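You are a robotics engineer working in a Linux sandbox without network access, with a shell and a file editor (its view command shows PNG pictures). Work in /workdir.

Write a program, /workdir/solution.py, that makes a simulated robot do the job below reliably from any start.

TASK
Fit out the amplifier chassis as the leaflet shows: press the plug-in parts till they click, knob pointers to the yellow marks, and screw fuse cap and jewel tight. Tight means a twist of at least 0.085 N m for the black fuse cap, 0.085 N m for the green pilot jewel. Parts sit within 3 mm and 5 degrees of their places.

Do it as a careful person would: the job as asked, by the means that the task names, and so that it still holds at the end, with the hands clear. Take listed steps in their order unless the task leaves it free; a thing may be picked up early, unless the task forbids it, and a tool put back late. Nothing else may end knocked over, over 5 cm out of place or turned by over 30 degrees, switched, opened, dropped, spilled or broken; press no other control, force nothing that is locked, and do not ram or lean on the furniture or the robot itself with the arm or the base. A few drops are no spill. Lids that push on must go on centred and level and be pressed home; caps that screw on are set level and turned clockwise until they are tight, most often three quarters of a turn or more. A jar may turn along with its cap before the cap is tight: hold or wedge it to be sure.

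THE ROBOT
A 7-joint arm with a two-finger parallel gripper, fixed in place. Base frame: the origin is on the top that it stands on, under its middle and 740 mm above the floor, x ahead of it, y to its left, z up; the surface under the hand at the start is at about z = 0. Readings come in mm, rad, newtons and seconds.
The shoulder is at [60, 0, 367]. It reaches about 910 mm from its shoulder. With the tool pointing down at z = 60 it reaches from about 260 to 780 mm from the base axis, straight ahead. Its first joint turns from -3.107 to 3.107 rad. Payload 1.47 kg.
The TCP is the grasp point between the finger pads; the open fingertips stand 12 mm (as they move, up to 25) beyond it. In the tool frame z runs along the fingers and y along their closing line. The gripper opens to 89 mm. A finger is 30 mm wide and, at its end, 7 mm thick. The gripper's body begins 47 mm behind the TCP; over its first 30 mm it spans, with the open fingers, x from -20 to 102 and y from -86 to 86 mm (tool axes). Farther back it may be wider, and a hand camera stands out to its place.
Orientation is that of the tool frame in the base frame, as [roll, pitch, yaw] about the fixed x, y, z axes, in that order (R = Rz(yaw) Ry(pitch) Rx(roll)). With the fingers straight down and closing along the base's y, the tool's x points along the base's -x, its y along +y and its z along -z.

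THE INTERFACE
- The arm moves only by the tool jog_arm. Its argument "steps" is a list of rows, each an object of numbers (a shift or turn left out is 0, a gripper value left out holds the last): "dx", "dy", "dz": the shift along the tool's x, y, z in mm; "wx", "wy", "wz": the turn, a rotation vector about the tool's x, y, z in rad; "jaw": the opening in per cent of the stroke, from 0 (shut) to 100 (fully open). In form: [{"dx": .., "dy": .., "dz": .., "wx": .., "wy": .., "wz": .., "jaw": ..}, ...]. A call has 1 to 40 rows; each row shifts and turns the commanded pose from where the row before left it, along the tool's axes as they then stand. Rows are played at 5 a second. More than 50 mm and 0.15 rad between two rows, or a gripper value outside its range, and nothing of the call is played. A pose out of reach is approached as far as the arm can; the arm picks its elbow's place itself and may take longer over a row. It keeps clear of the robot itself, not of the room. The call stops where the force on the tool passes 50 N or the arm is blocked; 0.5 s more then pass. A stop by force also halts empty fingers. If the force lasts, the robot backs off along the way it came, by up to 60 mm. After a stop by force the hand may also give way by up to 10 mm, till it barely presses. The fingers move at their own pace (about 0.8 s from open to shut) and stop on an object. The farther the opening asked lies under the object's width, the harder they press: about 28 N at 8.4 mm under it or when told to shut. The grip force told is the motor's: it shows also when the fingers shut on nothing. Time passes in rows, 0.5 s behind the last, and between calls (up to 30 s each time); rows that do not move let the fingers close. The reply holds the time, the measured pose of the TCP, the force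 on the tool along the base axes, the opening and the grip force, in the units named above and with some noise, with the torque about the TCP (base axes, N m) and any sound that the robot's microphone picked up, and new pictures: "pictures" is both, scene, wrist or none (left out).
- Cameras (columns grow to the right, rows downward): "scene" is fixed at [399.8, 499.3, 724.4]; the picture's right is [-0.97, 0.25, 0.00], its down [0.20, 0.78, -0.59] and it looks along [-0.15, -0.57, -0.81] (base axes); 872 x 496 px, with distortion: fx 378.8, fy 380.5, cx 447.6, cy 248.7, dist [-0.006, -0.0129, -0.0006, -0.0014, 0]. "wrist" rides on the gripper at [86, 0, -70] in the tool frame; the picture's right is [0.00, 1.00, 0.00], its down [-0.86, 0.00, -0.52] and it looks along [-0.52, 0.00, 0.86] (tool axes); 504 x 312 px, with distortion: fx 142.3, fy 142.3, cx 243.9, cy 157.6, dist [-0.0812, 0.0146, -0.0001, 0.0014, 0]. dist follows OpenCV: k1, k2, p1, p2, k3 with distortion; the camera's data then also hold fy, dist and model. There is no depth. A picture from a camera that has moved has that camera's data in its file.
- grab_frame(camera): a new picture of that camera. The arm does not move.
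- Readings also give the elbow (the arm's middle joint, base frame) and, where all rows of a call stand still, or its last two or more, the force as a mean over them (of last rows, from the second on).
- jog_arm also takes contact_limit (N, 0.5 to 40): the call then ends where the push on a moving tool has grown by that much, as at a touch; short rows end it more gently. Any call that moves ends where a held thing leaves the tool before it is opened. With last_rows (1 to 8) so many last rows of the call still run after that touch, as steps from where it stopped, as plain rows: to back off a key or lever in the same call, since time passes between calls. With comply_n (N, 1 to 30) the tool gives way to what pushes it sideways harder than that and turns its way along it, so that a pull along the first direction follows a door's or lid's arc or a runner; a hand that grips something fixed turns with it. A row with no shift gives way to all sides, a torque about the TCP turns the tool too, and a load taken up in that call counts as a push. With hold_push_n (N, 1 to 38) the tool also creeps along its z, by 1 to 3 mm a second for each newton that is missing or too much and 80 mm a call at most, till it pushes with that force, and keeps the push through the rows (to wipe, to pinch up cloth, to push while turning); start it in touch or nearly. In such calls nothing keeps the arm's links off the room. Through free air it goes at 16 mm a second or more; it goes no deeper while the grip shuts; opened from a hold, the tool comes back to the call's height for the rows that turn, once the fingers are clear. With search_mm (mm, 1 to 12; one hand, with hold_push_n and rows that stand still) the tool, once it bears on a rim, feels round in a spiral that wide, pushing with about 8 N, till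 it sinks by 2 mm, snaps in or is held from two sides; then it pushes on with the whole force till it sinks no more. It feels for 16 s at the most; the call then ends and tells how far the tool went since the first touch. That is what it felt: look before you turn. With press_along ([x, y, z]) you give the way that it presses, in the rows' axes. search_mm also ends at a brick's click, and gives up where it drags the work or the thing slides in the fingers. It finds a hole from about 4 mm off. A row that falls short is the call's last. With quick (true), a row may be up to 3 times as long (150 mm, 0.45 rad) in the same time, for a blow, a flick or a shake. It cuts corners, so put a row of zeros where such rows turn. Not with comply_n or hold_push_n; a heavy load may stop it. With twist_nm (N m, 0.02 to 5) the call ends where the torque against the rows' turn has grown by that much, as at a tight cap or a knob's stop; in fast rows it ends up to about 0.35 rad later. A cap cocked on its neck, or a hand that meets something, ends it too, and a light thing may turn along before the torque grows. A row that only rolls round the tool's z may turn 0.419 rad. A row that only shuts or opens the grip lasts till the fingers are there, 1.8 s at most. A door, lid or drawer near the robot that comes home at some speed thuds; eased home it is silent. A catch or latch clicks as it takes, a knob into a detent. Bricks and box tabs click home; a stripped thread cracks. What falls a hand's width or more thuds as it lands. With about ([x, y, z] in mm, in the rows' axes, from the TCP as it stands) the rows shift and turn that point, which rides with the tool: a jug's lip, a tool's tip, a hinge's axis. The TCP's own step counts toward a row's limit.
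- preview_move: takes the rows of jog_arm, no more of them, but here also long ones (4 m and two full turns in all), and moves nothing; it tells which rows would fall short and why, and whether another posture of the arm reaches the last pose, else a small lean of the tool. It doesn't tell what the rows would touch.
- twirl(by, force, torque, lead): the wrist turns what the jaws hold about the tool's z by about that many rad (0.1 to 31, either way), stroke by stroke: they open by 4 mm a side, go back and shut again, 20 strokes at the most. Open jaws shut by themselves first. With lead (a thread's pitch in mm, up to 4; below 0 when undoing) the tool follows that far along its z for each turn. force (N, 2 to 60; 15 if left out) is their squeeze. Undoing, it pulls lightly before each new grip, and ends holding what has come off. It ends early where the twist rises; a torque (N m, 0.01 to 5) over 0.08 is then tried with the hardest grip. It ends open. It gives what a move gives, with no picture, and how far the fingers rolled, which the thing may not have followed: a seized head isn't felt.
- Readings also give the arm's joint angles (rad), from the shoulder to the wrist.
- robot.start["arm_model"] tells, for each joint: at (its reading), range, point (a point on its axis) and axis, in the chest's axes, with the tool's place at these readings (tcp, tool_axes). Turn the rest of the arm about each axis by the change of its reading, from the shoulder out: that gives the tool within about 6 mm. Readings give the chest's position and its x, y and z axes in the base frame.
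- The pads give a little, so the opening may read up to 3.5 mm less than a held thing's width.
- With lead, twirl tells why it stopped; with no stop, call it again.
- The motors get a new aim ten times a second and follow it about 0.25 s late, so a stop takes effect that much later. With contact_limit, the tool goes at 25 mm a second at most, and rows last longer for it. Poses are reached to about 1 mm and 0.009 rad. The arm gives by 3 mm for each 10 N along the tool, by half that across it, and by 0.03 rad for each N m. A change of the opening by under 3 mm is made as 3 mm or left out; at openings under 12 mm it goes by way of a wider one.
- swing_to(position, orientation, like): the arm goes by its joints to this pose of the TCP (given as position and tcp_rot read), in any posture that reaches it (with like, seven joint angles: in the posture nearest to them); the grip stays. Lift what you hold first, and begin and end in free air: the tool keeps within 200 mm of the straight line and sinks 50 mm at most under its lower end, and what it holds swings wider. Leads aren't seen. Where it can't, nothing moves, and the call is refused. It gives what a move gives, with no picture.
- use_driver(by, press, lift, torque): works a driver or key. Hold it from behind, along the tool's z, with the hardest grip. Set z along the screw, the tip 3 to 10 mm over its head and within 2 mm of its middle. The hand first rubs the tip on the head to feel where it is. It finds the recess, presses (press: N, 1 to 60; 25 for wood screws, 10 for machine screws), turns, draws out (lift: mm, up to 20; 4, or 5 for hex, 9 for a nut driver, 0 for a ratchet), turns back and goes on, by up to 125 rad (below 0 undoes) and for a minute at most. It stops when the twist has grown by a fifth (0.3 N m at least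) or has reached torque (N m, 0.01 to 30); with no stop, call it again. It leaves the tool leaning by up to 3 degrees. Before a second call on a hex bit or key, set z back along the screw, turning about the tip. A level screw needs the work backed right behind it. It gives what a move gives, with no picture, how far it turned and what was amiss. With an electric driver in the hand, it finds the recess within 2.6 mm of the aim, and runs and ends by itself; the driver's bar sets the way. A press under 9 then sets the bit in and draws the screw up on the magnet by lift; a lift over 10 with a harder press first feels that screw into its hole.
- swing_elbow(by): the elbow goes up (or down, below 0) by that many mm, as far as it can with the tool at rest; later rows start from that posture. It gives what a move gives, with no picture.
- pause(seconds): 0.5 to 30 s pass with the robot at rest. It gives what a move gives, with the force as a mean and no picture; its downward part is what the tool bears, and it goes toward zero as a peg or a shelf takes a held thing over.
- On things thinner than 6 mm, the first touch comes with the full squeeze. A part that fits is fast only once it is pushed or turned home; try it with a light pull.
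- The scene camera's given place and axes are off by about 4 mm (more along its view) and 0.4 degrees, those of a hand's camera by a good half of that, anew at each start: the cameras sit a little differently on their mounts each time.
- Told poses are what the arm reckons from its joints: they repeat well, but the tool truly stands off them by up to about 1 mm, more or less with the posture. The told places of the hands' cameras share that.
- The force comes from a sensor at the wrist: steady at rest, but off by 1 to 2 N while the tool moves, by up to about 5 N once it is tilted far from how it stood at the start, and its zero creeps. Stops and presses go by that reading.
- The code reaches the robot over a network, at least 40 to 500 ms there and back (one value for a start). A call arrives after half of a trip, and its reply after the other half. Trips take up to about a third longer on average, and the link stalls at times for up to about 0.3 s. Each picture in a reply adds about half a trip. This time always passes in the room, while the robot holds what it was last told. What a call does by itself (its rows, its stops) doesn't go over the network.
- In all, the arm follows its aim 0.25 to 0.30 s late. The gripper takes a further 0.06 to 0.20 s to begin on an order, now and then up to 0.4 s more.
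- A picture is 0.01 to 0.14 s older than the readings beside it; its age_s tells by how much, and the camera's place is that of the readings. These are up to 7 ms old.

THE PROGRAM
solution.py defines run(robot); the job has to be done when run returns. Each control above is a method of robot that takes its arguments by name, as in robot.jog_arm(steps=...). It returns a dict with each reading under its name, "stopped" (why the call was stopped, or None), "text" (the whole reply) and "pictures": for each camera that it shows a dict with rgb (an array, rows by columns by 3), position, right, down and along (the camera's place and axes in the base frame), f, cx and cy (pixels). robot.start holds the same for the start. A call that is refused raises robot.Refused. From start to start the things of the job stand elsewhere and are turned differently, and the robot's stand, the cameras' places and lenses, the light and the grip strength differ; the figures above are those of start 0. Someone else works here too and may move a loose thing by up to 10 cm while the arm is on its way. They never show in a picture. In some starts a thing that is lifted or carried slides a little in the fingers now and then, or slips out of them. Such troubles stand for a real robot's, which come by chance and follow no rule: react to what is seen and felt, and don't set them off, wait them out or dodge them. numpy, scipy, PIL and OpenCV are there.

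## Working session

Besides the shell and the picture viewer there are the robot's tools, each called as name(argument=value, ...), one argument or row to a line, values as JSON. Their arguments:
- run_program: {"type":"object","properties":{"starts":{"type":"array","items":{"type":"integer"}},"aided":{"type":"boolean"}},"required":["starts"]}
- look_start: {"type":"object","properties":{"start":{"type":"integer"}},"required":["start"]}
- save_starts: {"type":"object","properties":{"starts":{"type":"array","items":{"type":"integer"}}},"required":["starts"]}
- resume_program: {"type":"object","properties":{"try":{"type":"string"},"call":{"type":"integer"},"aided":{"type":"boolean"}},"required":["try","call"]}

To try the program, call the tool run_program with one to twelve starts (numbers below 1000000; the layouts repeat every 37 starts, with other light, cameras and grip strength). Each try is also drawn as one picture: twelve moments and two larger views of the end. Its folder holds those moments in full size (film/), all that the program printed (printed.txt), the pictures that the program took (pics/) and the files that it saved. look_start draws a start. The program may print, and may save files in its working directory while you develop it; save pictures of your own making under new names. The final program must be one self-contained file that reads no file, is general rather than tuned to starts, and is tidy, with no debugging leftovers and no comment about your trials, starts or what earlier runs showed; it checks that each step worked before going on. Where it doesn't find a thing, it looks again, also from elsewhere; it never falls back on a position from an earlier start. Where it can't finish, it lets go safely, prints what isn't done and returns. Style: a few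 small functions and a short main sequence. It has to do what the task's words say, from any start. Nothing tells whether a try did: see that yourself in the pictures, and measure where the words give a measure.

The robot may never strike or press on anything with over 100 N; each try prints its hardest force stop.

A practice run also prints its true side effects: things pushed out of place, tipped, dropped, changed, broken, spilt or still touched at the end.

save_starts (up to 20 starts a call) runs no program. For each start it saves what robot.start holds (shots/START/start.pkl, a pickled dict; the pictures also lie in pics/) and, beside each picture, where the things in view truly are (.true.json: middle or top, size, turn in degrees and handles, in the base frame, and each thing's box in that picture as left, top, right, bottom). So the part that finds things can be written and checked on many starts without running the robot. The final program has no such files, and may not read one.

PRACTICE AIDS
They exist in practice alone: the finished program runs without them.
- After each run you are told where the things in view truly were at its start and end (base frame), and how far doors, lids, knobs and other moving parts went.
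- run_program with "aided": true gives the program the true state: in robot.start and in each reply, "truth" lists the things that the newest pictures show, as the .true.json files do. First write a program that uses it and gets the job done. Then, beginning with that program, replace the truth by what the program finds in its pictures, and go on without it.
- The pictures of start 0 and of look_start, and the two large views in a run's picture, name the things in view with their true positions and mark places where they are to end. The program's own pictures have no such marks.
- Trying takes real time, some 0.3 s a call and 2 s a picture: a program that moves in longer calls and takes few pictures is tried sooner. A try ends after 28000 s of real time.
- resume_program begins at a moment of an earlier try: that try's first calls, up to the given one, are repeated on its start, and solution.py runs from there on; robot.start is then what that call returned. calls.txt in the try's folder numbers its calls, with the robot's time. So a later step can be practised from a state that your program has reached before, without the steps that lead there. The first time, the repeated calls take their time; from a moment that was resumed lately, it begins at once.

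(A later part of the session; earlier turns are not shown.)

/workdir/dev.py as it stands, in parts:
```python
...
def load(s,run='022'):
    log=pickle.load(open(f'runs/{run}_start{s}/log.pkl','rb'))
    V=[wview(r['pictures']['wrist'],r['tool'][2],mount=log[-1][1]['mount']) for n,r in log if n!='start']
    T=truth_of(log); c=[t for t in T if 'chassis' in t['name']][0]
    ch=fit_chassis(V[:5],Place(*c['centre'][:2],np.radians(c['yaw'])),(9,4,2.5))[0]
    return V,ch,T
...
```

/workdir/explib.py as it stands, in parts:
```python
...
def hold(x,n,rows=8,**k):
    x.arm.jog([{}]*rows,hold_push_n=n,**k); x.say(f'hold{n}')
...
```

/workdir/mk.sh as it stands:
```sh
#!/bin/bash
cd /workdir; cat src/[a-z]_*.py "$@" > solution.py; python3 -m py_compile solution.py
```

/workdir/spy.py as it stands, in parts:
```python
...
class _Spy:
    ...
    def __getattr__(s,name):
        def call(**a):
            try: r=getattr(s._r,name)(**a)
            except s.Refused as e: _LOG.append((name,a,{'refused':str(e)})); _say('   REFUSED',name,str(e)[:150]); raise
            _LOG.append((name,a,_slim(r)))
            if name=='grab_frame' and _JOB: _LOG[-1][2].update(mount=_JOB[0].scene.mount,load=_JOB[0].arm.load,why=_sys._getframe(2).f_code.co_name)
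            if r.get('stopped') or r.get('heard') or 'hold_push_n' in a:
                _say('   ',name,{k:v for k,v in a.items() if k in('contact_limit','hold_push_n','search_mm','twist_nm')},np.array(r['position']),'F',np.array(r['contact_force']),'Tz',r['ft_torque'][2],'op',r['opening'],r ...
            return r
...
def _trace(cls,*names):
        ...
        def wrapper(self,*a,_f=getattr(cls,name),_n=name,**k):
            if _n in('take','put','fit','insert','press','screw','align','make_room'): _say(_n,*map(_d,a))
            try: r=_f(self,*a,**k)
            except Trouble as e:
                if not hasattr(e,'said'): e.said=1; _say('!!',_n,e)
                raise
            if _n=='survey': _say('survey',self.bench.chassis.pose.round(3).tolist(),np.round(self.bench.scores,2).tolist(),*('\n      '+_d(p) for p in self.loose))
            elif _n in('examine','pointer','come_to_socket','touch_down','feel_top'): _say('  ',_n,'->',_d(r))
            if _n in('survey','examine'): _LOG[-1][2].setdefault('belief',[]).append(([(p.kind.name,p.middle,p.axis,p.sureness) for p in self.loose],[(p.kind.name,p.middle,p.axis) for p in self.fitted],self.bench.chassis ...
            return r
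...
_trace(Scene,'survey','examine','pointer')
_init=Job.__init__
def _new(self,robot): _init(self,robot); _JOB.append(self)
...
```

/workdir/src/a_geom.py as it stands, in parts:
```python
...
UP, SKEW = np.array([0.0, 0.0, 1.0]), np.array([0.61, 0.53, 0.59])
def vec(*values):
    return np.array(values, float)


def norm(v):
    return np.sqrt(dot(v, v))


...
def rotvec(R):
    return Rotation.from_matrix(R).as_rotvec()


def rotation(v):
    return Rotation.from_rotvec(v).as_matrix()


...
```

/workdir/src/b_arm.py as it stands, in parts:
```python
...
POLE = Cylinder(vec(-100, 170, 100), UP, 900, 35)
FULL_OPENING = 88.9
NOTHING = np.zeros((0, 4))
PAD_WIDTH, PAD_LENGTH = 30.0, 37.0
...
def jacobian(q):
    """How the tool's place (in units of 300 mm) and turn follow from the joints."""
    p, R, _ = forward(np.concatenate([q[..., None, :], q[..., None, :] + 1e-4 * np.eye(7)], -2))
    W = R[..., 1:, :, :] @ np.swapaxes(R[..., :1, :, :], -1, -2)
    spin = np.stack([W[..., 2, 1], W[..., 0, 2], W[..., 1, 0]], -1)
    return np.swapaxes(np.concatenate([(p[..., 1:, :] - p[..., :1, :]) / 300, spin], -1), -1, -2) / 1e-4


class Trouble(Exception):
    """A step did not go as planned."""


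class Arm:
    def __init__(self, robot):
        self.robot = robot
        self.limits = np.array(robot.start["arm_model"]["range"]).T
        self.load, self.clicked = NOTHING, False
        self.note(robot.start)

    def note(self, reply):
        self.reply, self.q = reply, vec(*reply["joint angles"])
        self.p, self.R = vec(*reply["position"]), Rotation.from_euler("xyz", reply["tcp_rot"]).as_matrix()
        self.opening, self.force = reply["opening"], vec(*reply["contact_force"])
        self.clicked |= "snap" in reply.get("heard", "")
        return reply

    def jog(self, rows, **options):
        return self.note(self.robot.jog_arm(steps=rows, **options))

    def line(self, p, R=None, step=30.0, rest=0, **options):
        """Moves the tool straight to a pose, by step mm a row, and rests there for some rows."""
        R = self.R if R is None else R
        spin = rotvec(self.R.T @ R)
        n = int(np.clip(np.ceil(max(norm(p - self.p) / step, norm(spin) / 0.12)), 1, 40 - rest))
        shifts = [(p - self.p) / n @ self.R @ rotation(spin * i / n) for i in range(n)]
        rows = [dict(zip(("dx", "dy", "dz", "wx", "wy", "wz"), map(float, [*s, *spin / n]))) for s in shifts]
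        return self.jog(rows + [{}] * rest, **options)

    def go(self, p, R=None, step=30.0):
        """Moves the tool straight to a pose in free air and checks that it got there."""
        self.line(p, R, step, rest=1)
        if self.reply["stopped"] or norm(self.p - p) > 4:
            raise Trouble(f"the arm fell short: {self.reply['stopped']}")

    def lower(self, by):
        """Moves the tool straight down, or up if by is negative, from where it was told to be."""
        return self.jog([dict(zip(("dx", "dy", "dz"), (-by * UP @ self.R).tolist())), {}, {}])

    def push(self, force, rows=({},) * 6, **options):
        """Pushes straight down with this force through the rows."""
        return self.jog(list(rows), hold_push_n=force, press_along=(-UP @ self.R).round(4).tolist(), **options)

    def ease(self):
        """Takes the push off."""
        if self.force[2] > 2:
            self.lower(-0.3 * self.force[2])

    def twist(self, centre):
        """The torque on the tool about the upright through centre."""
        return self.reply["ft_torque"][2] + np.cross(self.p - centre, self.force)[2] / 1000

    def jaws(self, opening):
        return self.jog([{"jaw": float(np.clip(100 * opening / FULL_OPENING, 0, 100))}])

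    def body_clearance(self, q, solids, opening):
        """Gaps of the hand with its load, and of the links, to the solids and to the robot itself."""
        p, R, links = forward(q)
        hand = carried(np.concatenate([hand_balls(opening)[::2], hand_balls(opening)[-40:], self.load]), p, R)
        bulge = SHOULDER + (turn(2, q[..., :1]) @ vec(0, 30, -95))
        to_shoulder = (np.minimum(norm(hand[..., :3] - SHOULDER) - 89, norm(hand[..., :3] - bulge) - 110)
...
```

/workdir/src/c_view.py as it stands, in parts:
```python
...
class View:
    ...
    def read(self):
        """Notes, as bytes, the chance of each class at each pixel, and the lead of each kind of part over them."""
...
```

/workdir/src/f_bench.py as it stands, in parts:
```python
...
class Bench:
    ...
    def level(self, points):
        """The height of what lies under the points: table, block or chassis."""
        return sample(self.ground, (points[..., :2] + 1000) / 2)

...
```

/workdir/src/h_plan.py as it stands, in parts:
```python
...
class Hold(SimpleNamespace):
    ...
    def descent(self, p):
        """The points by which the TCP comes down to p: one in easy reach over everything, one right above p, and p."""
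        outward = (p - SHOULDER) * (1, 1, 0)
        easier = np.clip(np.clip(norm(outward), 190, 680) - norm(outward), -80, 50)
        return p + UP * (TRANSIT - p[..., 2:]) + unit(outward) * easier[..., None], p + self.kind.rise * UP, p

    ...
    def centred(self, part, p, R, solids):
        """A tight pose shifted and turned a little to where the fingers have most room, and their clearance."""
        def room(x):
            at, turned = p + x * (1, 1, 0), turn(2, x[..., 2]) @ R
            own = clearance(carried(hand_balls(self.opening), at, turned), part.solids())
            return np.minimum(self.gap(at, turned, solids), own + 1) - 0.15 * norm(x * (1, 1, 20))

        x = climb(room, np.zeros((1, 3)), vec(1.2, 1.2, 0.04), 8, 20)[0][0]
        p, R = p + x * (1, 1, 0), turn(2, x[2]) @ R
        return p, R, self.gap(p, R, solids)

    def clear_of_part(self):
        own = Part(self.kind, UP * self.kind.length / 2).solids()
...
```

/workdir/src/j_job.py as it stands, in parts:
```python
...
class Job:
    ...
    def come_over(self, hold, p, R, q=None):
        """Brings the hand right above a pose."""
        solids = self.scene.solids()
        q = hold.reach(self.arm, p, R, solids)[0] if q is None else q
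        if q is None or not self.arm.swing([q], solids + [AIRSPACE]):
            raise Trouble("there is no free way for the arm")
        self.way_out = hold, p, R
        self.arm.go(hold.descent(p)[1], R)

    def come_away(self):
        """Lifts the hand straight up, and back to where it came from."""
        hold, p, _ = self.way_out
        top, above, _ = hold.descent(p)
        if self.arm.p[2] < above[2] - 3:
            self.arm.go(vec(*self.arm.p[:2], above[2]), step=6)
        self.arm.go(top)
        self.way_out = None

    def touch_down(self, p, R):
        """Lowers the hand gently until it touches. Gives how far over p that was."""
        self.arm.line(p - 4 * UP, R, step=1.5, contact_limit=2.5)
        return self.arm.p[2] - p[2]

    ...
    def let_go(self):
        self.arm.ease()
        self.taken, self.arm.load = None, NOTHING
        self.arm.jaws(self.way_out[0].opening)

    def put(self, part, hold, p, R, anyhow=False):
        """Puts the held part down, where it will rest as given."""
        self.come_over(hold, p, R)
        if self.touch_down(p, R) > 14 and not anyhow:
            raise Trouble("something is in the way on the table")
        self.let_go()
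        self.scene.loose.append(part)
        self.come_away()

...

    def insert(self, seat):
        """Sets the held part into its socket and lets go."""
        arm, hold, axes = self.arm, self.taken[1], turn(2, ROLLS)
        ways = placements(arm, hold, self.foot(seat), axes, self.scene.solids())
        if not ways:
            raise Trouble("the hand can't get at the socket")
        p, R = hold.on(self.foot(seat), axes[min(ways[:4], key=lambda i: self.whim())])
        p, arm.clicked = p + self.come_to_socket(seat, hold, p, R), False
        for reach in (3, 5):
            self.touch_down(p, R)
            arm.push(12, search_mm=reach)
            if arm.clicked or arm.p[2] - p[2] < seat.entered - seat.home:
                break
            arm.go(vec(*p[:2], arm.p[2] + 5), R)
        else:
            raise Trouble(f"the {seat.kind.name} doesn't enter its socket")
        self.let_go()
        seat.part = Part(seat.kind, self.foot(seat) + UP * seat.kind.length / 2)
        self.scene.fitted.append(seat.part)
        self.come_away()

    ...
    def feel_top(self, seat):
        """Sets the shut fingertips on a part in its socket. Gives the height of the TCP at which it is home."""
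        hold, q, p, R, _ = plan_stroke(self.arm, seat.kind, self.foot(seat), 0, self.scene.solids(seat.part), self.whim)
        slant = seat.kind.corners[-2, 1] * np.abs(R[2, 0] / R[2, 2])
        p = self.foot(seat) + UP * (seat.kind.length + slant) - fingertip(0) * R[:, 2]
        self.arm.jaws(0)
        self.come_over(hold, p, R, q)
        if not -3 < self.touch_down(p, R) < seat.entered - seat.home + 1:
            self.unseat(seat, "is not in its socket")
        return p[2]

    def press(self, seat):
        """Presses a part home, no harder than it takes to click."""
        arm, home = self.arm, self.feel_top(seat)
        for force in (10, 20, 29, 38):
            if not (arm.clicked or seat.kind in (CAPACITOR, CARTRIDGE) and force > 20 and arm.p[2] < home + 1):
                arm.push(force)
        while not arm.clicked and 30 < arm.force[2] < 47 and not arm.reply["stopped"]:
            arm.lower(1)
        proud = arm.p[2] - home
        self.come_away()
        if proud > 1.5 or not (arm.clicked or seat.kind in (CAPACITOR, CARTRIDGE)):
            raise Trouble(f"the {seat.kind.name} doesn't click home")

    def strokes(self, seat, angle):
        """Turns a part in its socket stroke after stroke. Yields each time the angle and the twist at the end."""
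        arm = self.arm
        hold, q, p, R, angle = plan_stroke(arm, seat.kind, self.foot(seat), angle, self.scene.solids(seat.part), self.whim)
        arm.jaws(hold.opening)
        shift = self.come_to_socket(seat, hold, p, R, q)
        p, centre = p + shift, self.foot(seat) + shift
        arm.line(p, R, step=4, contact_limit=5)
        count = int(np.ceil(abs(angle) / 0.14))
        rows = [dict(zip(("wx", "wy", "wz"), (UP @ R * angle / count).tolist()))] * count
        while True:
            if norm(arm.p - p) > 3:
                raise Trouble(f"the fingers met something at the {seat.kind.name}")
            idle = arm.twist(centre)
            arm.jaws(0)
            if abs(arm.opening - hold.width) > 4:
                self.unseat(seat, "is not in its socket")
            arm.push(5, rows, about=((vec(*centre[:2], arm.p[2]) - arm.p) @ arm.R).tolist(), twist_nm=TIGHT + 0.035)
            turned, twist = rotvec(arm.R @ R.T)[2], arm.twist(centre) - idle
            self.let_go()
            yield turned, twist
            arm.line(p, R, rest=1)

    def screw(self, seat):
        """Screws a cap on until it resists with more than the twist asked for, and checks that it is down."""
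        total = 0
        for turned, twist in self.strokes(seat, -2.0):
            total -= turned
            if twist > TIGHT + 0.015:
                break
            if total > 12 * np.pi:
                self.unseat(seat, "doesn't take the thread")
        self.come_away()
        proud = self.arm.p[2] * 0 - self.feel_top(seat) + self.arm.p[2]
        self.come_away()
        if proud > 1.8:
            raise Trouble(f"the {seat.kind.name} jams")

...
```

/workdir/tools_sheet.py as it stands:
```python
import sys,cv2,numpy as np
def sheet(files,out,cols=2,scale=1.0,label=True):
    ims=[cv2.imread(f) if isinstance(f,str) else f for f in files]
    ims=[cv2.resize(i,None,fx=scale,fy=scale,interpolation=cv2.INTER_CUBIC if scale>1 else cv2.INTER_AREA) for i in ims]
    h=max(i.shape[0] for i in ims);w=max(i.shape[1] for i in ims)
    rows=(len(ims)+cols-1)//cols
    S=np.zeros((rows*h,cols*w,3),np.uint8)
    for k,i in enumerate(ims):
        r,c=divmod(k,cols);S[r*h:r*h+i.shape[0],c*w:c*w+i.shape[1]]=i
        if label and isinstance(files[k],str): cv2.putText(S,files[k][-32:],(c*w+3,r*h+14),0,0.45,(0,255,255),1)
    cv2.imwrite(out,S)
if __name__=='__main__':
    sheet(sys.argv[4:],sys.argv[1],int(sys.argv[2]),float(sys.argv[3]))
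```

```bash
cd /workdir; cat > t6.py <<'E'
from dev import *
L=pickle.load(open('runs/027_start6/spy.pkl','rb'))
print(L[72][2]['stopped']); print(L[73][1]['press_along'],L[72][2]['clock'],L[73][2]['text'])
def pose(r): return vec(*r['position']),Rotation.from_euler('xyz',r['tcp_rot']).as_matrix()
for a,b in((83,87),(187,197),(203,210),(278,286)):
    p0,R0=pose(L[a][2]); q0=vec(*L[a][2]['joint angles']); print('q',q0)
    for i in range(a+1,b):
        r=L[i][2]; p,R=pose(r); print(i,p-p0,1000*rotvec(R@R0.T),r['contact_force'],r['ft_torque'],1000*(vec(*r['joint angles'])-q0))
E
python3 t6.py
```

```text
stopped in row 23: the force on the tool changed by as much as was asked; the commanded pose now lies on the row's line, as far along as the tool got
[0.0, -0.0016, 1.0] 135.9 clock: 153.3
position: [372.2, 245.9, 136.3]
tcp_rot: [3.14, -0.007, 2.641]
contact_force: [0.6, 4.7, 6.0]
mean force: [0.39, 0.71, 7.34]
ft_torque: [0.31, -0.07, -0.08]
opening: 30.7
grasp_force: 27.8
joint angles: [0.572, 0.141, 0.089, 2.515, -0.012, 0.487, -1.969]
elbow: [136.0, 53.9, 650.1]
joints allow a turn about the tool's z of: [5.585, -1.222]
the tool went since the first touch: [0.0, -0.7, -4.0]
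chest position: [-0.2, 0.2, 367.1]
chest axes: [[1.0, 0.0, 0.0001], [0.0, 1.0, 0.0], [-0.0001, 0.0, 1.0]]
q [ 0.56  0.04  0.1   2.5  -0.    0.61 -1.95]
84 [2.3 1.5 0. ] [ 5.11 -7.54  2.  ] [-0.7, 0.4, 10.0] [-0.05, 0.02, -0.01] [ -1.   5.   0.  -2.   0. -12.  -1.]
85 [ 5.4  4.2 -1. ] [  8.68 -15.37   0.04] [0.3, 0.9, 19.1] [-0.04, 0.01, -0.01] [  0.  14.   2.  -7.  -7. -25.   9.]
86 [ 4.7  3.7 -3.8] [  5.34 -11.14   0.02] [-5.0, -2.6, 28.7] [-0.18, 0.17, -0.01] [ -1.  23.   2.  -7.  -9. -25.  11.]
q [ 0.6  -0.17 -0.27  2.7  -0.07  0.6  -1.7 ]
188 [ 2.7  1.2 -0.5] [ 5.52 -9.52 -0.02] [0.2, 0.8, 9.8] [-0.02, -0.03, 0.01] [  0.   5.   0.   0.   4. -14.  -6.]
189 [ 4.3  1.4 -3.4] [  6.66 -13.48  -0.02] [-1.6, -0.8, 19.2] [-0.02, 0.02, 0.01] [  2.  19.  -2.   0.   9. -30.  -9.]
190 [ 5.8  1.2 -3.4] [  8.02 -13.84  -0.03] [-3.6, -3.3, 28.3] [-0.07, 0.12, 0.01] [  0.  23.  -4.  -4.   9. -32. -13.]
191 [ 6.9  2.  -3.4] [ 10.03 -17.3   -0.04] [-4.1, -3.9, 36.0] [-0.1, 0.16, 0.02] [  2.  24.  -2.  -5.  11. -39. -13.]
192 [ 7.   2.1 -3.4] [ 10.03 -17.3   -0.04] [-5.1, -4.4, 38.3] [-0.11, 0.18, 0.02] [  2.  24.  -2.  -5.  11. -39. -13.]
193 [ 7.4  2.5 -3.4] [ 10.53 -18.17  -0.04] [-5.1, -4.1, 40.0] [-0.09, 0.2, 0.02] [  2.  26.  -2.  -5.  13. -39. -13.]
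194 [ 7.6  2.2 -3.6] [ 10.53 -18.17  -0.04] [-6.5, -3.3, 42.5] [-0.07, 0.25, 0.0] [  2.  26.  -4.  -7.  14. -39. -16.]
195 [ 8.1  2.1 -3.6] [ 11.89 -18.54  -1.05] [-7.0, -3.7, 44.7] [-0.08, 0.27, 0.0] [  2.  28.  -4.  -7.  16. -40. -16.]
196 [ 8.4  2.5 -3.3] [ 11.52 -19.91  -1.05] [-6.8, -4.1, 46.6] [-0.09, 0.26, -0.01] [  2.  28.  -4.  -7.  14. -42. -14.]
q [ 1.45 -0.34 -1.16  2.68 -0.51  0.67 -1.63]
204 [ 2.   0.7 -0.1] [ 1.54 -2.96 -1.99] [-1.4, -1.8, 9.4] [-0.02, -0.01, -0.02] [ 3.  6. -4. -2.  3. -7. -1.]
205 [ 3.1  1.  -0.1] [ 2.95 -5.79 -1.98] [-4.4, -3.2, 20.3] [-0.02, 0.01, -0.03] [  3.   9.  -5.  -2.   5. -14.  -5.]
206 [5.  1.5 0. ] [ 6.48 -7.92 -2.97] [-7.6, -4.3, 31.4] [-0.01, 0.08, -0.08] [ 10.  16. -12.  -6.  12. -20. -10.]
207 [ 7.3  1.4 -0.1] [  7.89 -13.58  -2.94] [-8.4, -4.5, 38.9] [0.01, 0.05, -0.1] [ 14.  21. -18.  -9.  17. -28. -14.]
208 [ 7.5  1.4 -0.1] [  7.18 -14.29  -2.93] [-7.9, -4.5, 38.8] [0.01, 0.05, -0.09] [ 14.  21. -18.  -9.  17. -28. -14.]
209 [7.7 1.6 0.3] [  8.57 -15.71  -4.92] [-9.3, -5.8, 44.6] [-0.02, 0.06, -0.1] [ 15.  25. -18.  -9.  17. -30. -14.]
q [ 1.22  0.5  -1.11  2.19 -2.51 -0.82  1.01]
279 [0.9 0.1 0. ] [ 1.74 -2.64 -2.01] [-1.2, -0.9, 9.7] [-0.01, 0.0, -0.02] [-4.  0.  0.  0.  4.  2. -4.]
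280 [ 0.9  0.1 -0.2] [ 5.61 -1.61 -2.01] [-3.7, -1.7, 20.0] [0.0, 0.02, 0.0] [-7.  0.  1.  2.  6.  2. -7.]
281 [ 1.2  0.  -0.3] [ 7.54 -1.09 -2.02] [-6.2, -2.6, 30.9] [0.03, 0.05, -0.01] [-10.  -1.   3.   2.   9.   2. -11.]
282 [ 2.1  0.  -0.4] [ 7.79 -2.06 -4.02] [-6.2, -3.3, 36.1] [0.02, 0.03, -0.02] [-12.  -1.   3.   2.  11.   4. -13.]
283 [ 2.2 -0.1 -0.4] [10.76 -5.42 -4.05] [-6.1, -2.1, 38.1] [0.08, 0.03, -0.04] [-14.  -3.   5.   3.  13.   5. -16.]
284 [ 2.3 -0.1 -0.4] [10.24 -3.48 -4.04] [-7.2, -3.7, 41.1] [0.04, 0.05, -0.02] [-14.  -1.   5.   2.  13.   4. -14.]
285 [ 2.5 -0.2 -0.4] [12.69 -4.9  -4.06] [-7.1, -2.6, 43.4] [0.1, 0.03, -0.03] [-16.  -3.   5.   2.  13.   7. -18.]
```

```bash
cd /workdir; cat > t7.py <<'E'
from dev import *
from scipy.optimize import nnls
L=pickle.load(open('runs/027_start6/spy.pkl','rb'))
def pose(r): return vec(*r['position']),Rotation.from_euler('xyz',r['tcp_rot']).as_matrix()
A=[];B=[];Z=[]
for i,(n,a,r) in enumerate(L):
    if a.get('contact_limit')==2.5 and r['opening']<1:
        p0,R0=pose(r); w0=np.r_[r['contact_force'],vec(*r['ft_torque'])*1000]; j=i+1
        while j<len(L) and L[j][1].get('hold_push_n'):
            s=L[j][2]; p,R=pose(s); w=np.r_[s['contact_force'],vec(*s['ft_torque'])*1000]-w0
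            J=jacobian(vec(*s['joint angles']))*vec(300,300,300,1,1,1)[:,None]
            M=J*(J.T@w)/1000; d=np.r_[p-p0,rotvec(R@R0.T)]; k=vec(1,1,0,150,150,150)
            A.append(M*k[:,None]); B.append(d*k); Z.append((M[2],w[2])); j+=1
A=np.concatenate(A);B=np.concatenate(B); print(len(Z))
c,_=nnls(A,B); np.set_printoptions(precision=4); print(c,np.std(B),np.std(A@c-B))
print([round(m@c/f,2) for m,f in Z[::4]])
G=np.array([[1,1,0,0,0,0,0],[0,0,1,1,1,0,0],[0,0,0,0,0,1,1]],float).T
for G in (G,np.array([[1,1,0,0,0,0,0],[0,0,1,1,0,0,0],[0,0,0,0,1,1,1]],float).T):
    g,_=nnls(A@G,B); print(g,np.std(A@G@g-B),[round(m@G@g/f,2) for m,f in Z[::4]])
E
python3 t7.py
```

```text
41
[0.0009 0.0005 0.0013 0.0015 0.0015 0.002  0.0356] 1.8724121569092025 0.45878317439134836
[np.float64(0.26), np.float64(0.17), np.float64(0.19), np.float64(0.12), np.float64(0.1), np.float64(0.09), np.float64(0.1), np.float64(0.09), np.float64(0.1), np.float64(0.15), np.float64(0.21)]
[0.0006 0.0015 0.0021] 0.47213172064073494 [np.float64(0.27), np.float64(0.17), np.float64(0.19), np.float64(0.12), np.float64(0.11), np.float64(0.1), np.float64(0.1), np.float64(0.1), np.float64(0.1), np.float64(0.15), np.float64(0.21)]
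[0.0006 0.0014 0.0021] 0.4727418018584838 [np.float64(0.27), np.float64(0.17), np.float64(0.2), np.float64(0.12), np.float64(0.11), np.float64(0.1), np.float64(0.1), np.float64(0.1), np.float64(0.1), np.float64(0.15), np.float64(0.21)]
```

```bash
cd /workdir; python3 - <<'E'
s=open('/workdir/src/b_arm.py').read()
a=s.index('    def go(self'); b=s.index('    def twist(self')
s=s[:a]+'''    def go(self, p, R=None, step=30.0):
        """Moves the tool straight to a pose in free air and checks that it got there."""
        for _ in range(2):
            if self.line(p, R, step, rest=1)["stopped"]:
                raise Trouble(f"the arm {self.reply['stopped']}")
            if norm(self.p - p) < 2:
                return
        raise Trouble("the arm fell short")

    def bear(self, force, p, R):
        """Pushes straight down with about this force while the tool stays over the pose (p, R).
        The joints give under a load, and not only upward, so their aim is set against that."""
        J = jacobian(self.q) * vec(300, 300, 300, 1, 1, 1)[:, None]
        aim = (J * JOINT_GIVE) @ J[:3].T @ (self.force - force * UP)
        aim += 0.7 * np.r_[(p - self.p) * (1, 1, 0), rotvec(R @ self.R.T)]
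        return self.jog([row(aim[:3] @ self.R, aim[3:] @ self.R), {}, {}])

    def push(self, force, rows, **options):
        """Keeps a downward push through the rows."""
        return self.jog(rows, hold_push_n=force, press_along=(-UP @ self.R).tolist(), **options)

    def ease(self):
        """Takes a push off."""
        if norm(self.force) > 3:
            self.bear(0, self.p, self.R)

    def tare(self):
        """Takes the force that shows now, in free air, for zero."""
        self.bias, self.force = vec(*self.reply["contact_force"]), np.zeros(3)

'''+s[b:]
s=s.replace('''        shifts = [(p - self.p) / n @ self.R @ rotation(spin * i / n) for i in range(n)]
        rows = [dict(zip(("dx", "dy", "dz", "wx", "wy", "wz"), map(float, [*s, *spin / n]))) for s in shifts]
''','''        rows = [row((p - self.p) / n @ self.R @ rotation(spin * i / n), spin / n) for i in range(n)]
''')
s=s.replace('''class Trouble(''','''def row(shift, spin):
    return dict(zip(("dx", "dy", "dz", "wx", "wy", "wz"), map(float, [*shift, *spin])))


class Trouble(''')
s=s.replace("self.load, self.clicked = NOTHING, False","self.load, self.clicked, self.bias = NOTHING, False, np.zeros(3)")
s=s.replace('''vec(*reply["contact_force"])
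        self.clicked''','''reply["contact_force"] - self.bias
        self.clicked''')
s=s.replace("FULL_OPENING = 88.9\n","JOINT_GIVE = 1e-6 * vec(0.6, 0.6, 1.5, 1.5, 1.5, 2.1, 2.1)  # rad for each N mm\nFULL_OPENING = 88.9\n")
open('/workdir/src/b_arm.py','w').write(s)

s=open('/workdir/src/j_job.py').read()
s=s.replace('''        self.arm.go(hold.descent(p)[1], R)

    def come_away''','''        self.arm.go(hold.descent(p)[1], R)
        self.arm.tare()

    def come_away''')
s=s.replace('''        hold, p, _ = self.way_out
        top, above, _ = hold.descent(p)
''','''        hold, p, _ = self.way_out
        top, above, _ = hold.descent(p)
        self.arm.ease()
''')
a=s.index("        for reach in (3, 5):"); b=s.index("        self.let_go()\n        seat.part")
s=s[:a]+'''        if not self.enter(p, R, p[2] + seat.entered - seat.home):
            raise Trouble(f"the {seat.kind.name} doesn't enter its socket")
'''+s[b:]
s=s.replace('''    def insert(self, seat):''','''    def enter(self, p, R, level):
        """Lowers the held part toward p, feeling for the socket if need be. Tells whether the TCP got under the level."""
        arm = self.arm
        for reach in (3, 5):
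            self.touch_down(p, R)
            for _ in range(3):
                arm.bear(10, p, R)
                if arm.clicked or arm.p[2] < level:
                    return True
            arm.ease()
            arm.push(12, [{}] * 8, search_mm=reach)
            if arm.clicked or arm.p[2] < level:
                return True
            arm.ease()
            arm.go(vec(*p[:2], arm.p[2] + 5), R)
        return False

    def insert(self, seat):''')
s=s.replace("Gives the height of the TCP at which it is home.","Gives the tool's pose for when it is home.").replace("        return p[2]\n\n    def press","        return p, R\n\n    def press")
a=s.index("        arm, home = self.arm, self.feel_top(seat)"); b=s.index("    def strokes")
s=s[:a]+'''        arm, (p, R) = self.arm, self.feel_top(seat)
        for _ in range(20):
            if arm.clicked or arm.force[2] > 44:
                break
            arm.bear(min(arm.force[2] + 8, 46), p, R)
        proud = arm.p[2] - p[2]
        self.come_away()
        if proud > 1.5:
            raise Trouble(f"the {seat.kind.name} doesn't go home")

'''+s[b:]
s=s.replace('''        proud = self.arm.p[2] * 0 - self.feel_top(seat) + self.arm.p[2]
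''','''        p, _ = self.feel_top(seat)
        proud = self.arm.p[2] - p[2]
''')
s=s.replace('''rows = [dict(zip(("wx", "wy", "wz"), (UP @ R * angle / count).tolist()))] * count''','''rows = [row(0 * UP, UP @ R * angle / count)] * count''')
open('/workdir/src/j_job.py','w').write(s)

s=open('/workdir/spy.py').read()
s=s.replace(",'feel_top'): _say","): _say").replace('''_init=Job''','''_bear=Arm.bear
def _b(self,force,p,R):
    r=_bear(self,force,p,R); _OUT.write(f'      bear {force:.0f}: {self.p-p} {self.force}\\n'); return r
Arm.bear=_b
_init=Job''').replace(".replace('stopped in ','')[:90]",".replace('stopped in ','').replace('the force on the tool changed by as much as was asked; the commanded pose now lies on the row\\'s line, as far along as the tool got','touch')[:120]")
open('/workdir/spy.py','w').write(s)
E
./mk.sh spy.py
```

```text
(no output)
```

run_program(
  starts=[6],
  aided=true,
)

```text
start 6: the program ran to its end; ended at 1835 s after 883 calls; force stops 0; side effects: none; picture: runs/028_start6/film.png
truly, at the start (base frame, mm): amplifier chassis middle [312.0, 175.0, 51.0], turned -87.0 degrees; blue filter capacitor middle [308.0, -56.0, 49.0], turned -33.0 degrees; blue filter capacitor middle [240.0, -281.0, 31.0], turned 150.0 degrees; white cartridge fuse middle [197.0, -73.0, 21.0], turned -90.0 degrees; black-based output valve middle [382.0, -73.0, 53.0], turned -90.0 degrees; black-based output valve middle [382.0, -130.0, 53.0], turned -90.0 degrees; brown-based rectifier valve middle [320.0, -272.0, 18.0], turned -113.0 degrees; preamp valve middle [449.0, 465.0, 11.0], turned 29.0 degrees; screening can middle [476.0, 641.0, 14.0], turned 26.0 degrees; preamp valve middle [318.0, 490.0, 41.0], turned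 -90.0 degrees; screening can middle [382.0, 490.0, 50.0], turned -90.0 degrees; preamp valve middle [318.0, 433.0, 41.0], turned -90.0 degrees; screening can middle [382.0, 433.0, 50.0], turned -90.0 degrees; cream pointer knob middle [257.0, 547.0, 28.0], turned -55.0 degrees; cream pointer knob middle [215.0, 489.0, 28.0], turned -47.0 degrees; cream pointer knob middle [125.0, 554.0, 10.0], turned -72.0 degrees
truly, at the end (base frame, mm): amplifier chassis middle [312.0, 175.0, 51.0], turned -87.0 degrees; blue filter capacitor middle [307.0, 152.0, 83.0], turned -14.0 degrees; blue filter capacitor middle [311.0, 88.0, 83.0], turned -145.0 degrees; white cartridge fuse middle [197.0, -72.0, 21.0], turned -90.0 degrees; black-based output valve middle [376.0, 181.0, 100.0], turned 50.0 degrees; black-based output valve middle [372.0, 246.0, 100.0], turned -12.0 degrees; brown-based rectifier valve middle [378.0, 114.0, 103.0], turned -16.0 degrees; screening can middle [307.0, 220.0, 84.0], turned -157.0 degrees; screening can middle [301.0, 330.0, 84.0], turned 161.0 degrees; screening can middle [304.0, 275.0, 84.0], turned -138.0 degrees; cream pointer knob middle [257.0, 547.0, 28.0], turned -55.0 degrees; cream pointer knob middle [215.0, 489.0, 28.0], turned -47.0 degrees; cream pointer knob middle [125.0, 554.0, 10.0], turned -72.0 degrees; cream pointer knob middle [126.0, 464.0, 10.0], turned 153.0 degrees; red link plug middle [306.0, 22.0, 70.0], turned -86.0 degrees; black fuse cap middle [278.0, -144.0, 28.0], turned -36.0 degrees
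Trouble with the output valve: there is no free way for the arm.
Trouble with the output valve: there is no free way for the arm.
Trouble with the link plug: the link plug is not in its socket.
Trouble with the link plug: the link plug is not where it was seen.
Trouble with the link plug: no link plug is to be seen.
Trouble with the link plug: the chassis is not to be found.
Trouble with the link plug: the chassis is not to be found.
Trouble with the link plug: the chassis is not to be found.
Trouble with the link plug: the chassis is not to be found.
Trouble with the link plug: the chassis is not to be found.
Trouble with the link plug: the chassis is not to be found.
Trouble with the link plug: the chassis is not to be found.
Not done: link plug, fuse, fuse cap, pilot bulb, jewel, knob, knob, knob, knob
```

```bash
cd /workdir; cat > tr.sh <<'E'
#!/bin/bash
# compact trace: tr.sh FILE
grep -v '^      <' $1 | sed -e 's/ *jog_arm {.contact_limit.: [0-9.]*}.*touch *$//' -e 's/\[0.0, 0.0, 1.0\]/up/' | python3 -c "
import sys,re
out=''
for l in sys.stdin:
    l=l.rstrip()
    if re.fullmatch(r'\[\d+ \d+\]',l): continue
    m=re.match(r'\s+bear (\d+): \[(.*)\] \[(.*)\]',l)
    if m:
        a=[float(x) for x in m[2].split()]; f=[float(x) for x in m[3].split()]
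        if m[1]!='0': out+=f' {a[2]:.1f}/{f[2]:.0f}'+(f'(d{(a[0]**2+a[1]**2)**.5:.1f})' if (a[0]**2+a[1]**2)>1 else '')
    elif 'snap' in l and '{}' in l: out+=' SNAP'
    elif 'touch_down' in l: out+=' T'+l.split()[-1][:-2]
    elif 'come_to_socket' in l: out+=' sh'+re.sub(r'\s+',' ',l.split('->')[1])
    else: out+='\n'+re.sub(r'\s+',' ',l)[:${2:-200}]
print(out)"
E
chmod +x tr.sh; ./tr.sh runs/028_start6/trace.txt | head -120
```

```text
Traceback (most recent call last):
  File "<string>", line 13, in <module>
    elif 'come_to_socket' in l: out+=' sh'+re.sub(r'\s+',' ',l.split('->')[1])
                                                             ~~~~~~~~~~~~~^^^
IndexError: list index out of range
```

```bash
cd /workdir; sed -i "s/elif 'come_to_socket' in l/elif 'come_to_socket ->' in l/; s/elif 'touch_down' in l/elif 'touch_down ->' in l/" tr.sh; ./tr.sh runs/028_start6/trace.txt 150| head -100
```

```text
[0 0] fit [output valve (-68, 65)]
[50 13] survey [311.327, 176.3, 4.762] [0.9300000071525574, 0.8999999761581421, 0.5]
[57 14] examine -> <output valve [ 382.5 -128.2 52.5] up s0.54 v1.1>
[57 15] take <output valve [ 382.5 -128.2 52.5] up s0.54 v1.1> (lean -0 w31.4 o44 s0.0 h55 r0.9) [ 382.5 -128.2 85.6] tilt0
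[66 15] insert [output valve (-68, 65)] sh [ 0.2 -0.5 0. ] T10.1 8.7/2(d1.6) 8.4/3(d1.4) 7.9/4(d1.1)
[76 16] jog_arm {'hold_push_n': 12, 'search_mm': 3} [372.7 247.6 135.8] F [ 0.5 -4.2 9.1] Tz 0.06 op 30.7 [-0.5, 1.6, -4.5]
[81 16] press [output valve (-68, 65)] T4.1 3.8/4(d1.0) 3.6/8(d2.1) 3.5/12(d1.8) 3.4/14(d2.9) 3.5/17(d1.6) SNAP -0.2/14(d3.1)
[95 17] fit [output valve (-3, 65)]
[102 17] examine -> <output valve [382.8 -71.4 52.5] up s0.74 v1.3>
[102 18] take <output valve [382.8 -71.4 52.5] up s0.74 v1.3> (lean -0 w31.4 o44 s0.0 h55 r0.9) [382.8 -71.4 85.6] tilt0
[112 19] insert [output valve (-3, 65)]
[113 19] REFUSED swing_to it found no way there; nothing moved
[113 19] !! come_to_socket there is no free way for the arm
[114 19] put <output valve [382.8 -71.4 52.5] up s0.74 v1.3> (lean -0 w31.4 o44 s0.0 h55 r0.9) [382.8 -71.4 85.6] tilt0 T11.4
[127 19] examine -> <output valve [383.3 -71.2 52.5] up s0.67 v1.3>
[127 21] take <output valve [383.3 -71.2 52.5] up s0.67 v1.3> (lean -0 w31.4 o44 s0.0 h55 r0.9) [383.3 -71.2 85.6] tilt0
[137 21] insert [output valve (-3, 65)]
[138 21] REFUSED swing_to it found no way there; nothing moved
[138 21] !! come_to_socket there is no free way for the arm
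[139 21] put <output valve [383.3 -71.2 52.5] up s0.67 v1.3> (lean -0 w31.4 o44 s0.0 h55 r0.9) [383.3 -71.2 85.6] tilt0 T9.9
[153 22] examine -> <output valve [382.3 -72.9 52.5] up s0.71 v1.6>
[153 23] take <output valve [382.3 -72.9 52.5] up s0.71 v1.6> (lean -0 w31.4 o44 s0.0 h55 r0.9) [382.3 -72.9 85.6] tilt0
[162 23] insert [output valve (-3, 65)] sh [-0. 0. 0.] T9.5 9.3/2 9.3/2 9.4/2
[175 24] jog_arm {'hold_push_n': 12, 'search_mm': 3} [379.1 181.6 136.2] F [-0.7 -0.7 8.1] Tz -0.07 op 30.7 [3.0, -0.5, -4.5]
[179 24] press [output valve (-3, 65)] T3.7 3.9/4(d1.8) 3.8/8(d1.6) 3.8/10(d1.4) 3.7/13(d1.7) 3.6/16(d2.0) 3.1/19(d2.7) SNAP 0.0/16(d3.6)
[194 25] fit [rectifier valve (64, 65)]
[200 26] examine -> <rectifier valve [ 318.9 -271.3 18.6] [1.0, 0.0, 0.07] s0.46 v1.8>
[200 27] take <rectifier valve [ 318.9 -271.3 18.6] [1.0, 0.0, 0.07] s0.46 v1.8> (lean 54 w32.0 o49 s-2.5 h27 r0.8) [ 309.2 -271.3 35.3] tilt32
[209 27] put <rectifier valve [ 425.8 -318.7 49.5] up s1.00 v0.0> (lean 54 w32.0 o49 s-2.5 h27 r0.8) [ 417.1 -333.7 41. ] tilt54 T-1.0
[222 28] examine -> <rectifier valve [ 425.1 -315.6 49.5] up s0.49 v2.0>
[222 29] take <rectifier valve [ 425.1 -315.6 49.5] up s0.49 v2.0> (lean -0 w37.3 o49 s0.0 h54 r1.1) [ 425.1 -315.6 78.1] tilt0
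[231 29] insert [rectifier valve (64, 65)] sh [-0. -0. 0.] T10.0 9.0/3(d1.9) 8.9/3(d1.7) 8.3/4(d1.7)
[241 30] jog_arm {'hold_push_n': 12, 'search_mm': 3} [377.6 114.8 134.7] F [ 3.2 -1.4 6. ] Tz -0.07 op 37.5 [-1.4, -0.9, -4.5]
[246 30] press [rectifier valve (64, 65)] T4.0 4.0/4(d1.6) 4.0/7(d1.6) 3.9/11(d1.7) 3.4/14(d3.3) 3.3/17(d2.6) SNAP -0.1/14(d3.3)
[260 31] fit [capacitor (22, -4)]
[269 32] examine -> <capacitor [308.5 -55.5 49. ] up s0.71 v2.0>
[269 33] take <capacitor [308.5 -55.5 49. ] up s0.71 v2.0> (lean -0 w30.0 o42 s0.0 h38 r0.9) [308.5 -55.5 80.7] tilt0
[278 33] insert [capacitor (22, -4)] sh [-0.2 -0.6 0. ] T0.6 0.6/3
[288 34] press [capacitor (22, -4)] T0.5 0.4/3(d1.1) 0.5/3(d1.2) 0.4/6(d1.0) 0.4/8(d1.2) 0.4/12 0.4/12 0.3/14(d1.2) 0.3/16(d1.1) 0.3/20(d1.1) 0.3/23(d1.0) 0.3/22(d1.1) 0.3/25(d1.1) 0.3/28(d1.1) 0.3/31(d1.1) 0.3/31(d1.1) 0.3/34(d1.1) 0.3/36(d1.1) 0.2/39(d1.1) 0.2/39(d1.1) 0.2/42(d1.1)
[316 35] fit [capacitor (87, -4)]
[322 35] examine -> <capacitor [ 239.8 -280.6 31. ] up s0.75 v2.1>
[322 36] take <capacitor [ 239.8 -280.6 31. ] up s0.75 v2.1> (lean -0 w30.0 o42 s0.0 h38 r0.9) [ 239.8 -280.6 62.7] tilt0
[332 37] insert [capacitor (87, -4)] sh [-0.4 -0.1 0. ] T12.7 12.5/2(d1.5) 12.4/6(d1.4) 12.4/6(d1.4)
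[342 37] jog_arm {'hold_push_n': 12, 'search_mm': 3} [311. 87.6 114.2] F [-1.6 -1. 6.3] Tz 0.0 op 29.4 [0.5, -0.5, -0.4]
[346 37] press [capacitor (87, -4)] T0.3 0.3/2(d1.5) 0.6/4(d2.1) 0.5/7(d1.9) 0.5/10(d1.7) 0.4/14(d1.8) 0.4/16(d1.9) 0.4/18(d1.9) 0.4/22(d1.8) 0.4/25(d1.8) 0.4/28(d1.8) 0.4/29(d1.9) 0.4/31(d1.9) 0.3/34(d1.9) 0.3/39(d1.9) 0.3/41(d1.9) 0.3/44(d1.9)
[370 38] fit [preamp valve (-155, -2)]
[376 39] examine -> <preamp valve [318.3 433.8 40.5] up s0.39 v1.6>
[376 40] take <preamp valve [318.3 433.8 40.5] up s0.39 v1.6> (lean -0 w21.0 o33 s0.0 h24 r0.7) [318.3 433.8 60. ] tilt0
[386 41] insert [preamp valve (-155, -2)] sh [-0.2 -0.4 0. ] T8.8 8.1/2 7.9/3 7.6/4
[396 41] jog_arm {'hold_push_n': 12, 'search_mm': 3} [301.7 329.8 104.8] F [3. 0.9 5.6] Tz -0.01 op 20.8 [0.2, -0.2, -2.5]
[400 41] press [preamp valve (-155, -2)] T4.6 5.1/4(d1.7) 5.1/7(d2.2) 3.8/9(d2.4) 3.2/11(d1.7) 2.7/13(d2.7) 2.5/15(d2.2) SNAP 1.1/16(d3.0)
[415 42] fit [preamp valve (-100, -2)]
[421 43] examine -> <preamp valve [317. 491.5 40.5] up s0.53 v1.6>
[421 44] take <preamp valve [317. 491.5 40.5] up s0.53 v1.6> (lean -0 w21.0 o33 s0.0 h24 r0.7) [317. 491.5 60. ] tilt0
[430 45] insert [preamp valve (-100, -2)] sh [-0.1 -0.5 0. ] T8.5 7.7/2(d1.1) 7.6/3 7.6/3
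[440 45] jog_arm {'hold_push_n': 12, 'search_mm': 3} [304.5 277.1 105.4] F [ 0.6 -0.9 1.4] Tz -0.01 op 20.8 row 8: it sank and bears again, or is held
[443 45] press [preamp valve (-100, -2)] T2.2 2.0/4(d2.2) 1.4/5(d1.7) 1.1/7(d2.3) 0.7/9(d2.4) -0.2/10(d2.3) -0.5/11(d2.5) -1.2/13(d1.9) SNAP -3.1/14(d4.0)
[459 46] fit [preamp valve (-45, -2)]
[465 47] examine -> <preamp valve [448.8 466.3 10.5] [0.86, 0.5, 0.0] s0.56 v1.7>
[465 52] take <preamp valve [448.8 466.3 10.5] [0.86, 0.5, 0.0] s0.56 v1.7> (lean -90 w21.0 o33 s7.5 h30 r0.7) [448.8 466.3 28. ] tilt0
[474 52] put <preamp valve [ 425.8 -318.7 10.5] [-0.5, -0.87, 0.0] s1.00 v0.0> (lean -90 w21.0 o33 s7.5 h30 r0.7) [ 425.8 -318.7 28. ] tilt0 T-0.4
[488 52] examine -> <preamp valve [ 424.3 -317.6 10.5] [-0.51, -0.86, 0.0] s0.34 v1.9>
[488 53] take <preamp valve [ 424.3 -317.6 10.5] [-0.51, -0.86, 0.0] s0.34 v1.9> (lean 54 w21.0 o33 s0.0 h20 r1.1) [ 421.7 -322. 30.7] tilt36
[498 53] put <preamp valve [ 425.8 -318.7 29.5] up s1.00 v0.0> (lean 54 w21.0 o33 s0.0 h20 r1.1) [ 415.7 -336.2 34.6] tilt54 T0.5
[511 53] examine -> <preamp valve [ 425.8 -318.8 29.5] up s0.29 v1.3>
[511 54] take <preamp valve [ 425.8 -318.8 29.5] up s0.29 v1.3> (lean -0 w21.0 o33 s0.0 h24 r0.7) [ 425.8 -318.8 49. ] tilt0
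[520 54] insert [preamp valve (-45, -2)] sh [-0. 0. 0.] T5.7 5.3/4(d1.2) 5.3/3 5.1/5(d1.1)
[530 55] jog_arm {'hold_push_n': 12, 'search_mm': 3} [304. 221.1 101.2] F [ 0. -0.4 0. ] Tz 0.01 op 20.8 snap row 8: it sank and bears again, or is he
[533 55] press [preamp valve (-45, -2)] T1.2
[539 56] fit [screening can (-155, -2)]
[545 57] examine -> <screening can [381.4 491. 50. ] up s0.68 v2.4>
[545 58] take <screening can [381.4 491. 50. ] up s0.68 v2.4> (lean -0 w28.8 o41 s0.0 h40 r1.4) [381.4 491. 82.7] tilt0
[555 58] insert [screening can (-155, -2)] sh [-0.5 -0.7 0. ] T6.6 5.6/0
[564 58] press [screening can (-155, -2)] T2.3 2.2/4(d1.3) 2.0/6(d1.2) 2.0/8(d1.6) 1.9/11 1.9/13(d1.3) 1.8/15(d1.4) 1.7/18(d1.4) 1.6/20 1.4/22(d1.8) 1.3/26(d1.4) 1.1/28(d1.9) SNAP 0.4/27
[584 59] fit [screening can (-100, -2)]
[590 60] examine -> <screening can [381.3 435. 50. ] up s0.71 v2.3>
[590 61] take <screening can [381.3 435. 50. ] up s0.71 v2.3> (lean -0 w28.8 o41 s0.0 h40 r1.4) [381.3 435. 82.7] tilt0
[600 61] insert [screening can (-100, -2)] sh [-0.5 -0.4 0. ] T7.8 6.5/0(d1.1) 5.8/1(d1.4)
[611 62] press [screening can (-100, -2)] T2.0 2.2/4(d1.6) 2.2/5(d2.0) 2.0/6(d1.3) 2.0/10 1.7/12(d1.3) 1.7/14(d1.2) 1.6/16(d1.7) 1.5/18(d1.1) 1.3/20(d1.9) 1.1/22(d2.2) SNAP 0.4/22
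[630 63] fit [screening can (-45, -2)]
[636 63] examine -> <screening can [474.5 644.7 14.4] [0.44, -0.9, 0.0] s0.58 v1.5>
[636 69] take <screening can [474.5 644.7 14.4] [0.44, -0.9, 0.0] s0.58 v1.5> (lean 180 w64.0 o78 send h0 r1.1) [467.8 641.4 34.6] tilt15
[646 69] put <screening can [ 425.8 -318.7 14.4] [0.87, 0.5, 0.0] s1.00 v0.0> (lean 180 w64.0 o78 send h0 r1.1) [ 426.8 -320.4 35.9] tilt0 T0.2
[659 69] examine -> <screening can [ 427.8 -322.9 14.4] [0.86, 0.51, 0.0] s0.62 v2.3>
[659 70] take <screening can [ 427.8 -322.9 14.4] [0.86, 0.51, 0.0] s0.62 v2.3> (lean -54 w28.8 o41 s2.5 h27 r1.0) [ 435.9 -318.2 31.9] tilt36
[669 70] put <screening can [ 425.8 -318.7 32. ] up s1.00 v0.0> (lean -54 w28.8 o41 s2.5 h27 r1.0) [ 411. -327.2 42.7] tilt52 T0.0
[683 70] examine -> <screening can [ 425.4 -318.7 32. ] up s0.10 v1.9>
[683 71] take <screening can [ 425.4 -318.7 32. ] up s0.10 v1.9> (lean -0 w28.8 o41 s0.0 h40 r1.4) [ 425.4 -318.7 64.7] tilt0
[693 72] insert [screening can (-45, -2)] sh [-0.1 -0. 0. ] T6.7 6.6/2(d1.6) 6.4/5(d2.1) 3.8/1(d2.0)
[704 72] press [screening can (-45, -2)] T2.1 1.9/4(d1.3) 1.8/6(d1.2) 1.8/8(d1.8) 1.8/10(d1.7) 1.6/12 1.6/14(d1.6) 1.5/16(d1.3) 1.7/17 1.5/20(d1.5) 1.3/22(d1.8) SNAP 0.6/20
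[723 73] fit [link plug (152, -10)]
[729 74] examine -> <link plug [257.5 -71.9 23.5] up s0.62 v1.6>
[729 75] take <link plug [257.5 -71.9 23.5] up s0.62 v1.6> (lean -0 w24.0 o36 s0.0 h13 r1.4) [257.5 -71.9 48.9] tilt0
[739 75] insert [link plug (152, -10)] sh [-0.2 0.7 0. ] T7.0 6.5/-0 6.5/3(d1.9) 6.5/3(d1.9)
[749 76] jog_arm {'hold_push_n': 12, 'search_mm': 3} [307.6 22.2 95.3] F [0.3 0.6 0.1] Tz 0.0 op 23.6 row 8: it sank and bears again, or is held from  T6.0 6.5/3(d1.8) 6.5/2(d1.8) 6.0/4(d1.7)
[756 76] jog_arm {'hold_push_n': 12, 'search_mm': 5} [305.8 21.8 94.4] F [ 0.8 -1.1 -0.9] Tz 0.0 op 23.6 row 8: it sank and bears again, or is held fr
[759 76] press [link plug (152, -10)] T5.8
[763 77] !! feel_top the link plug is not in its socket
[771 78] !! examine the link plug is not where it was seen
```

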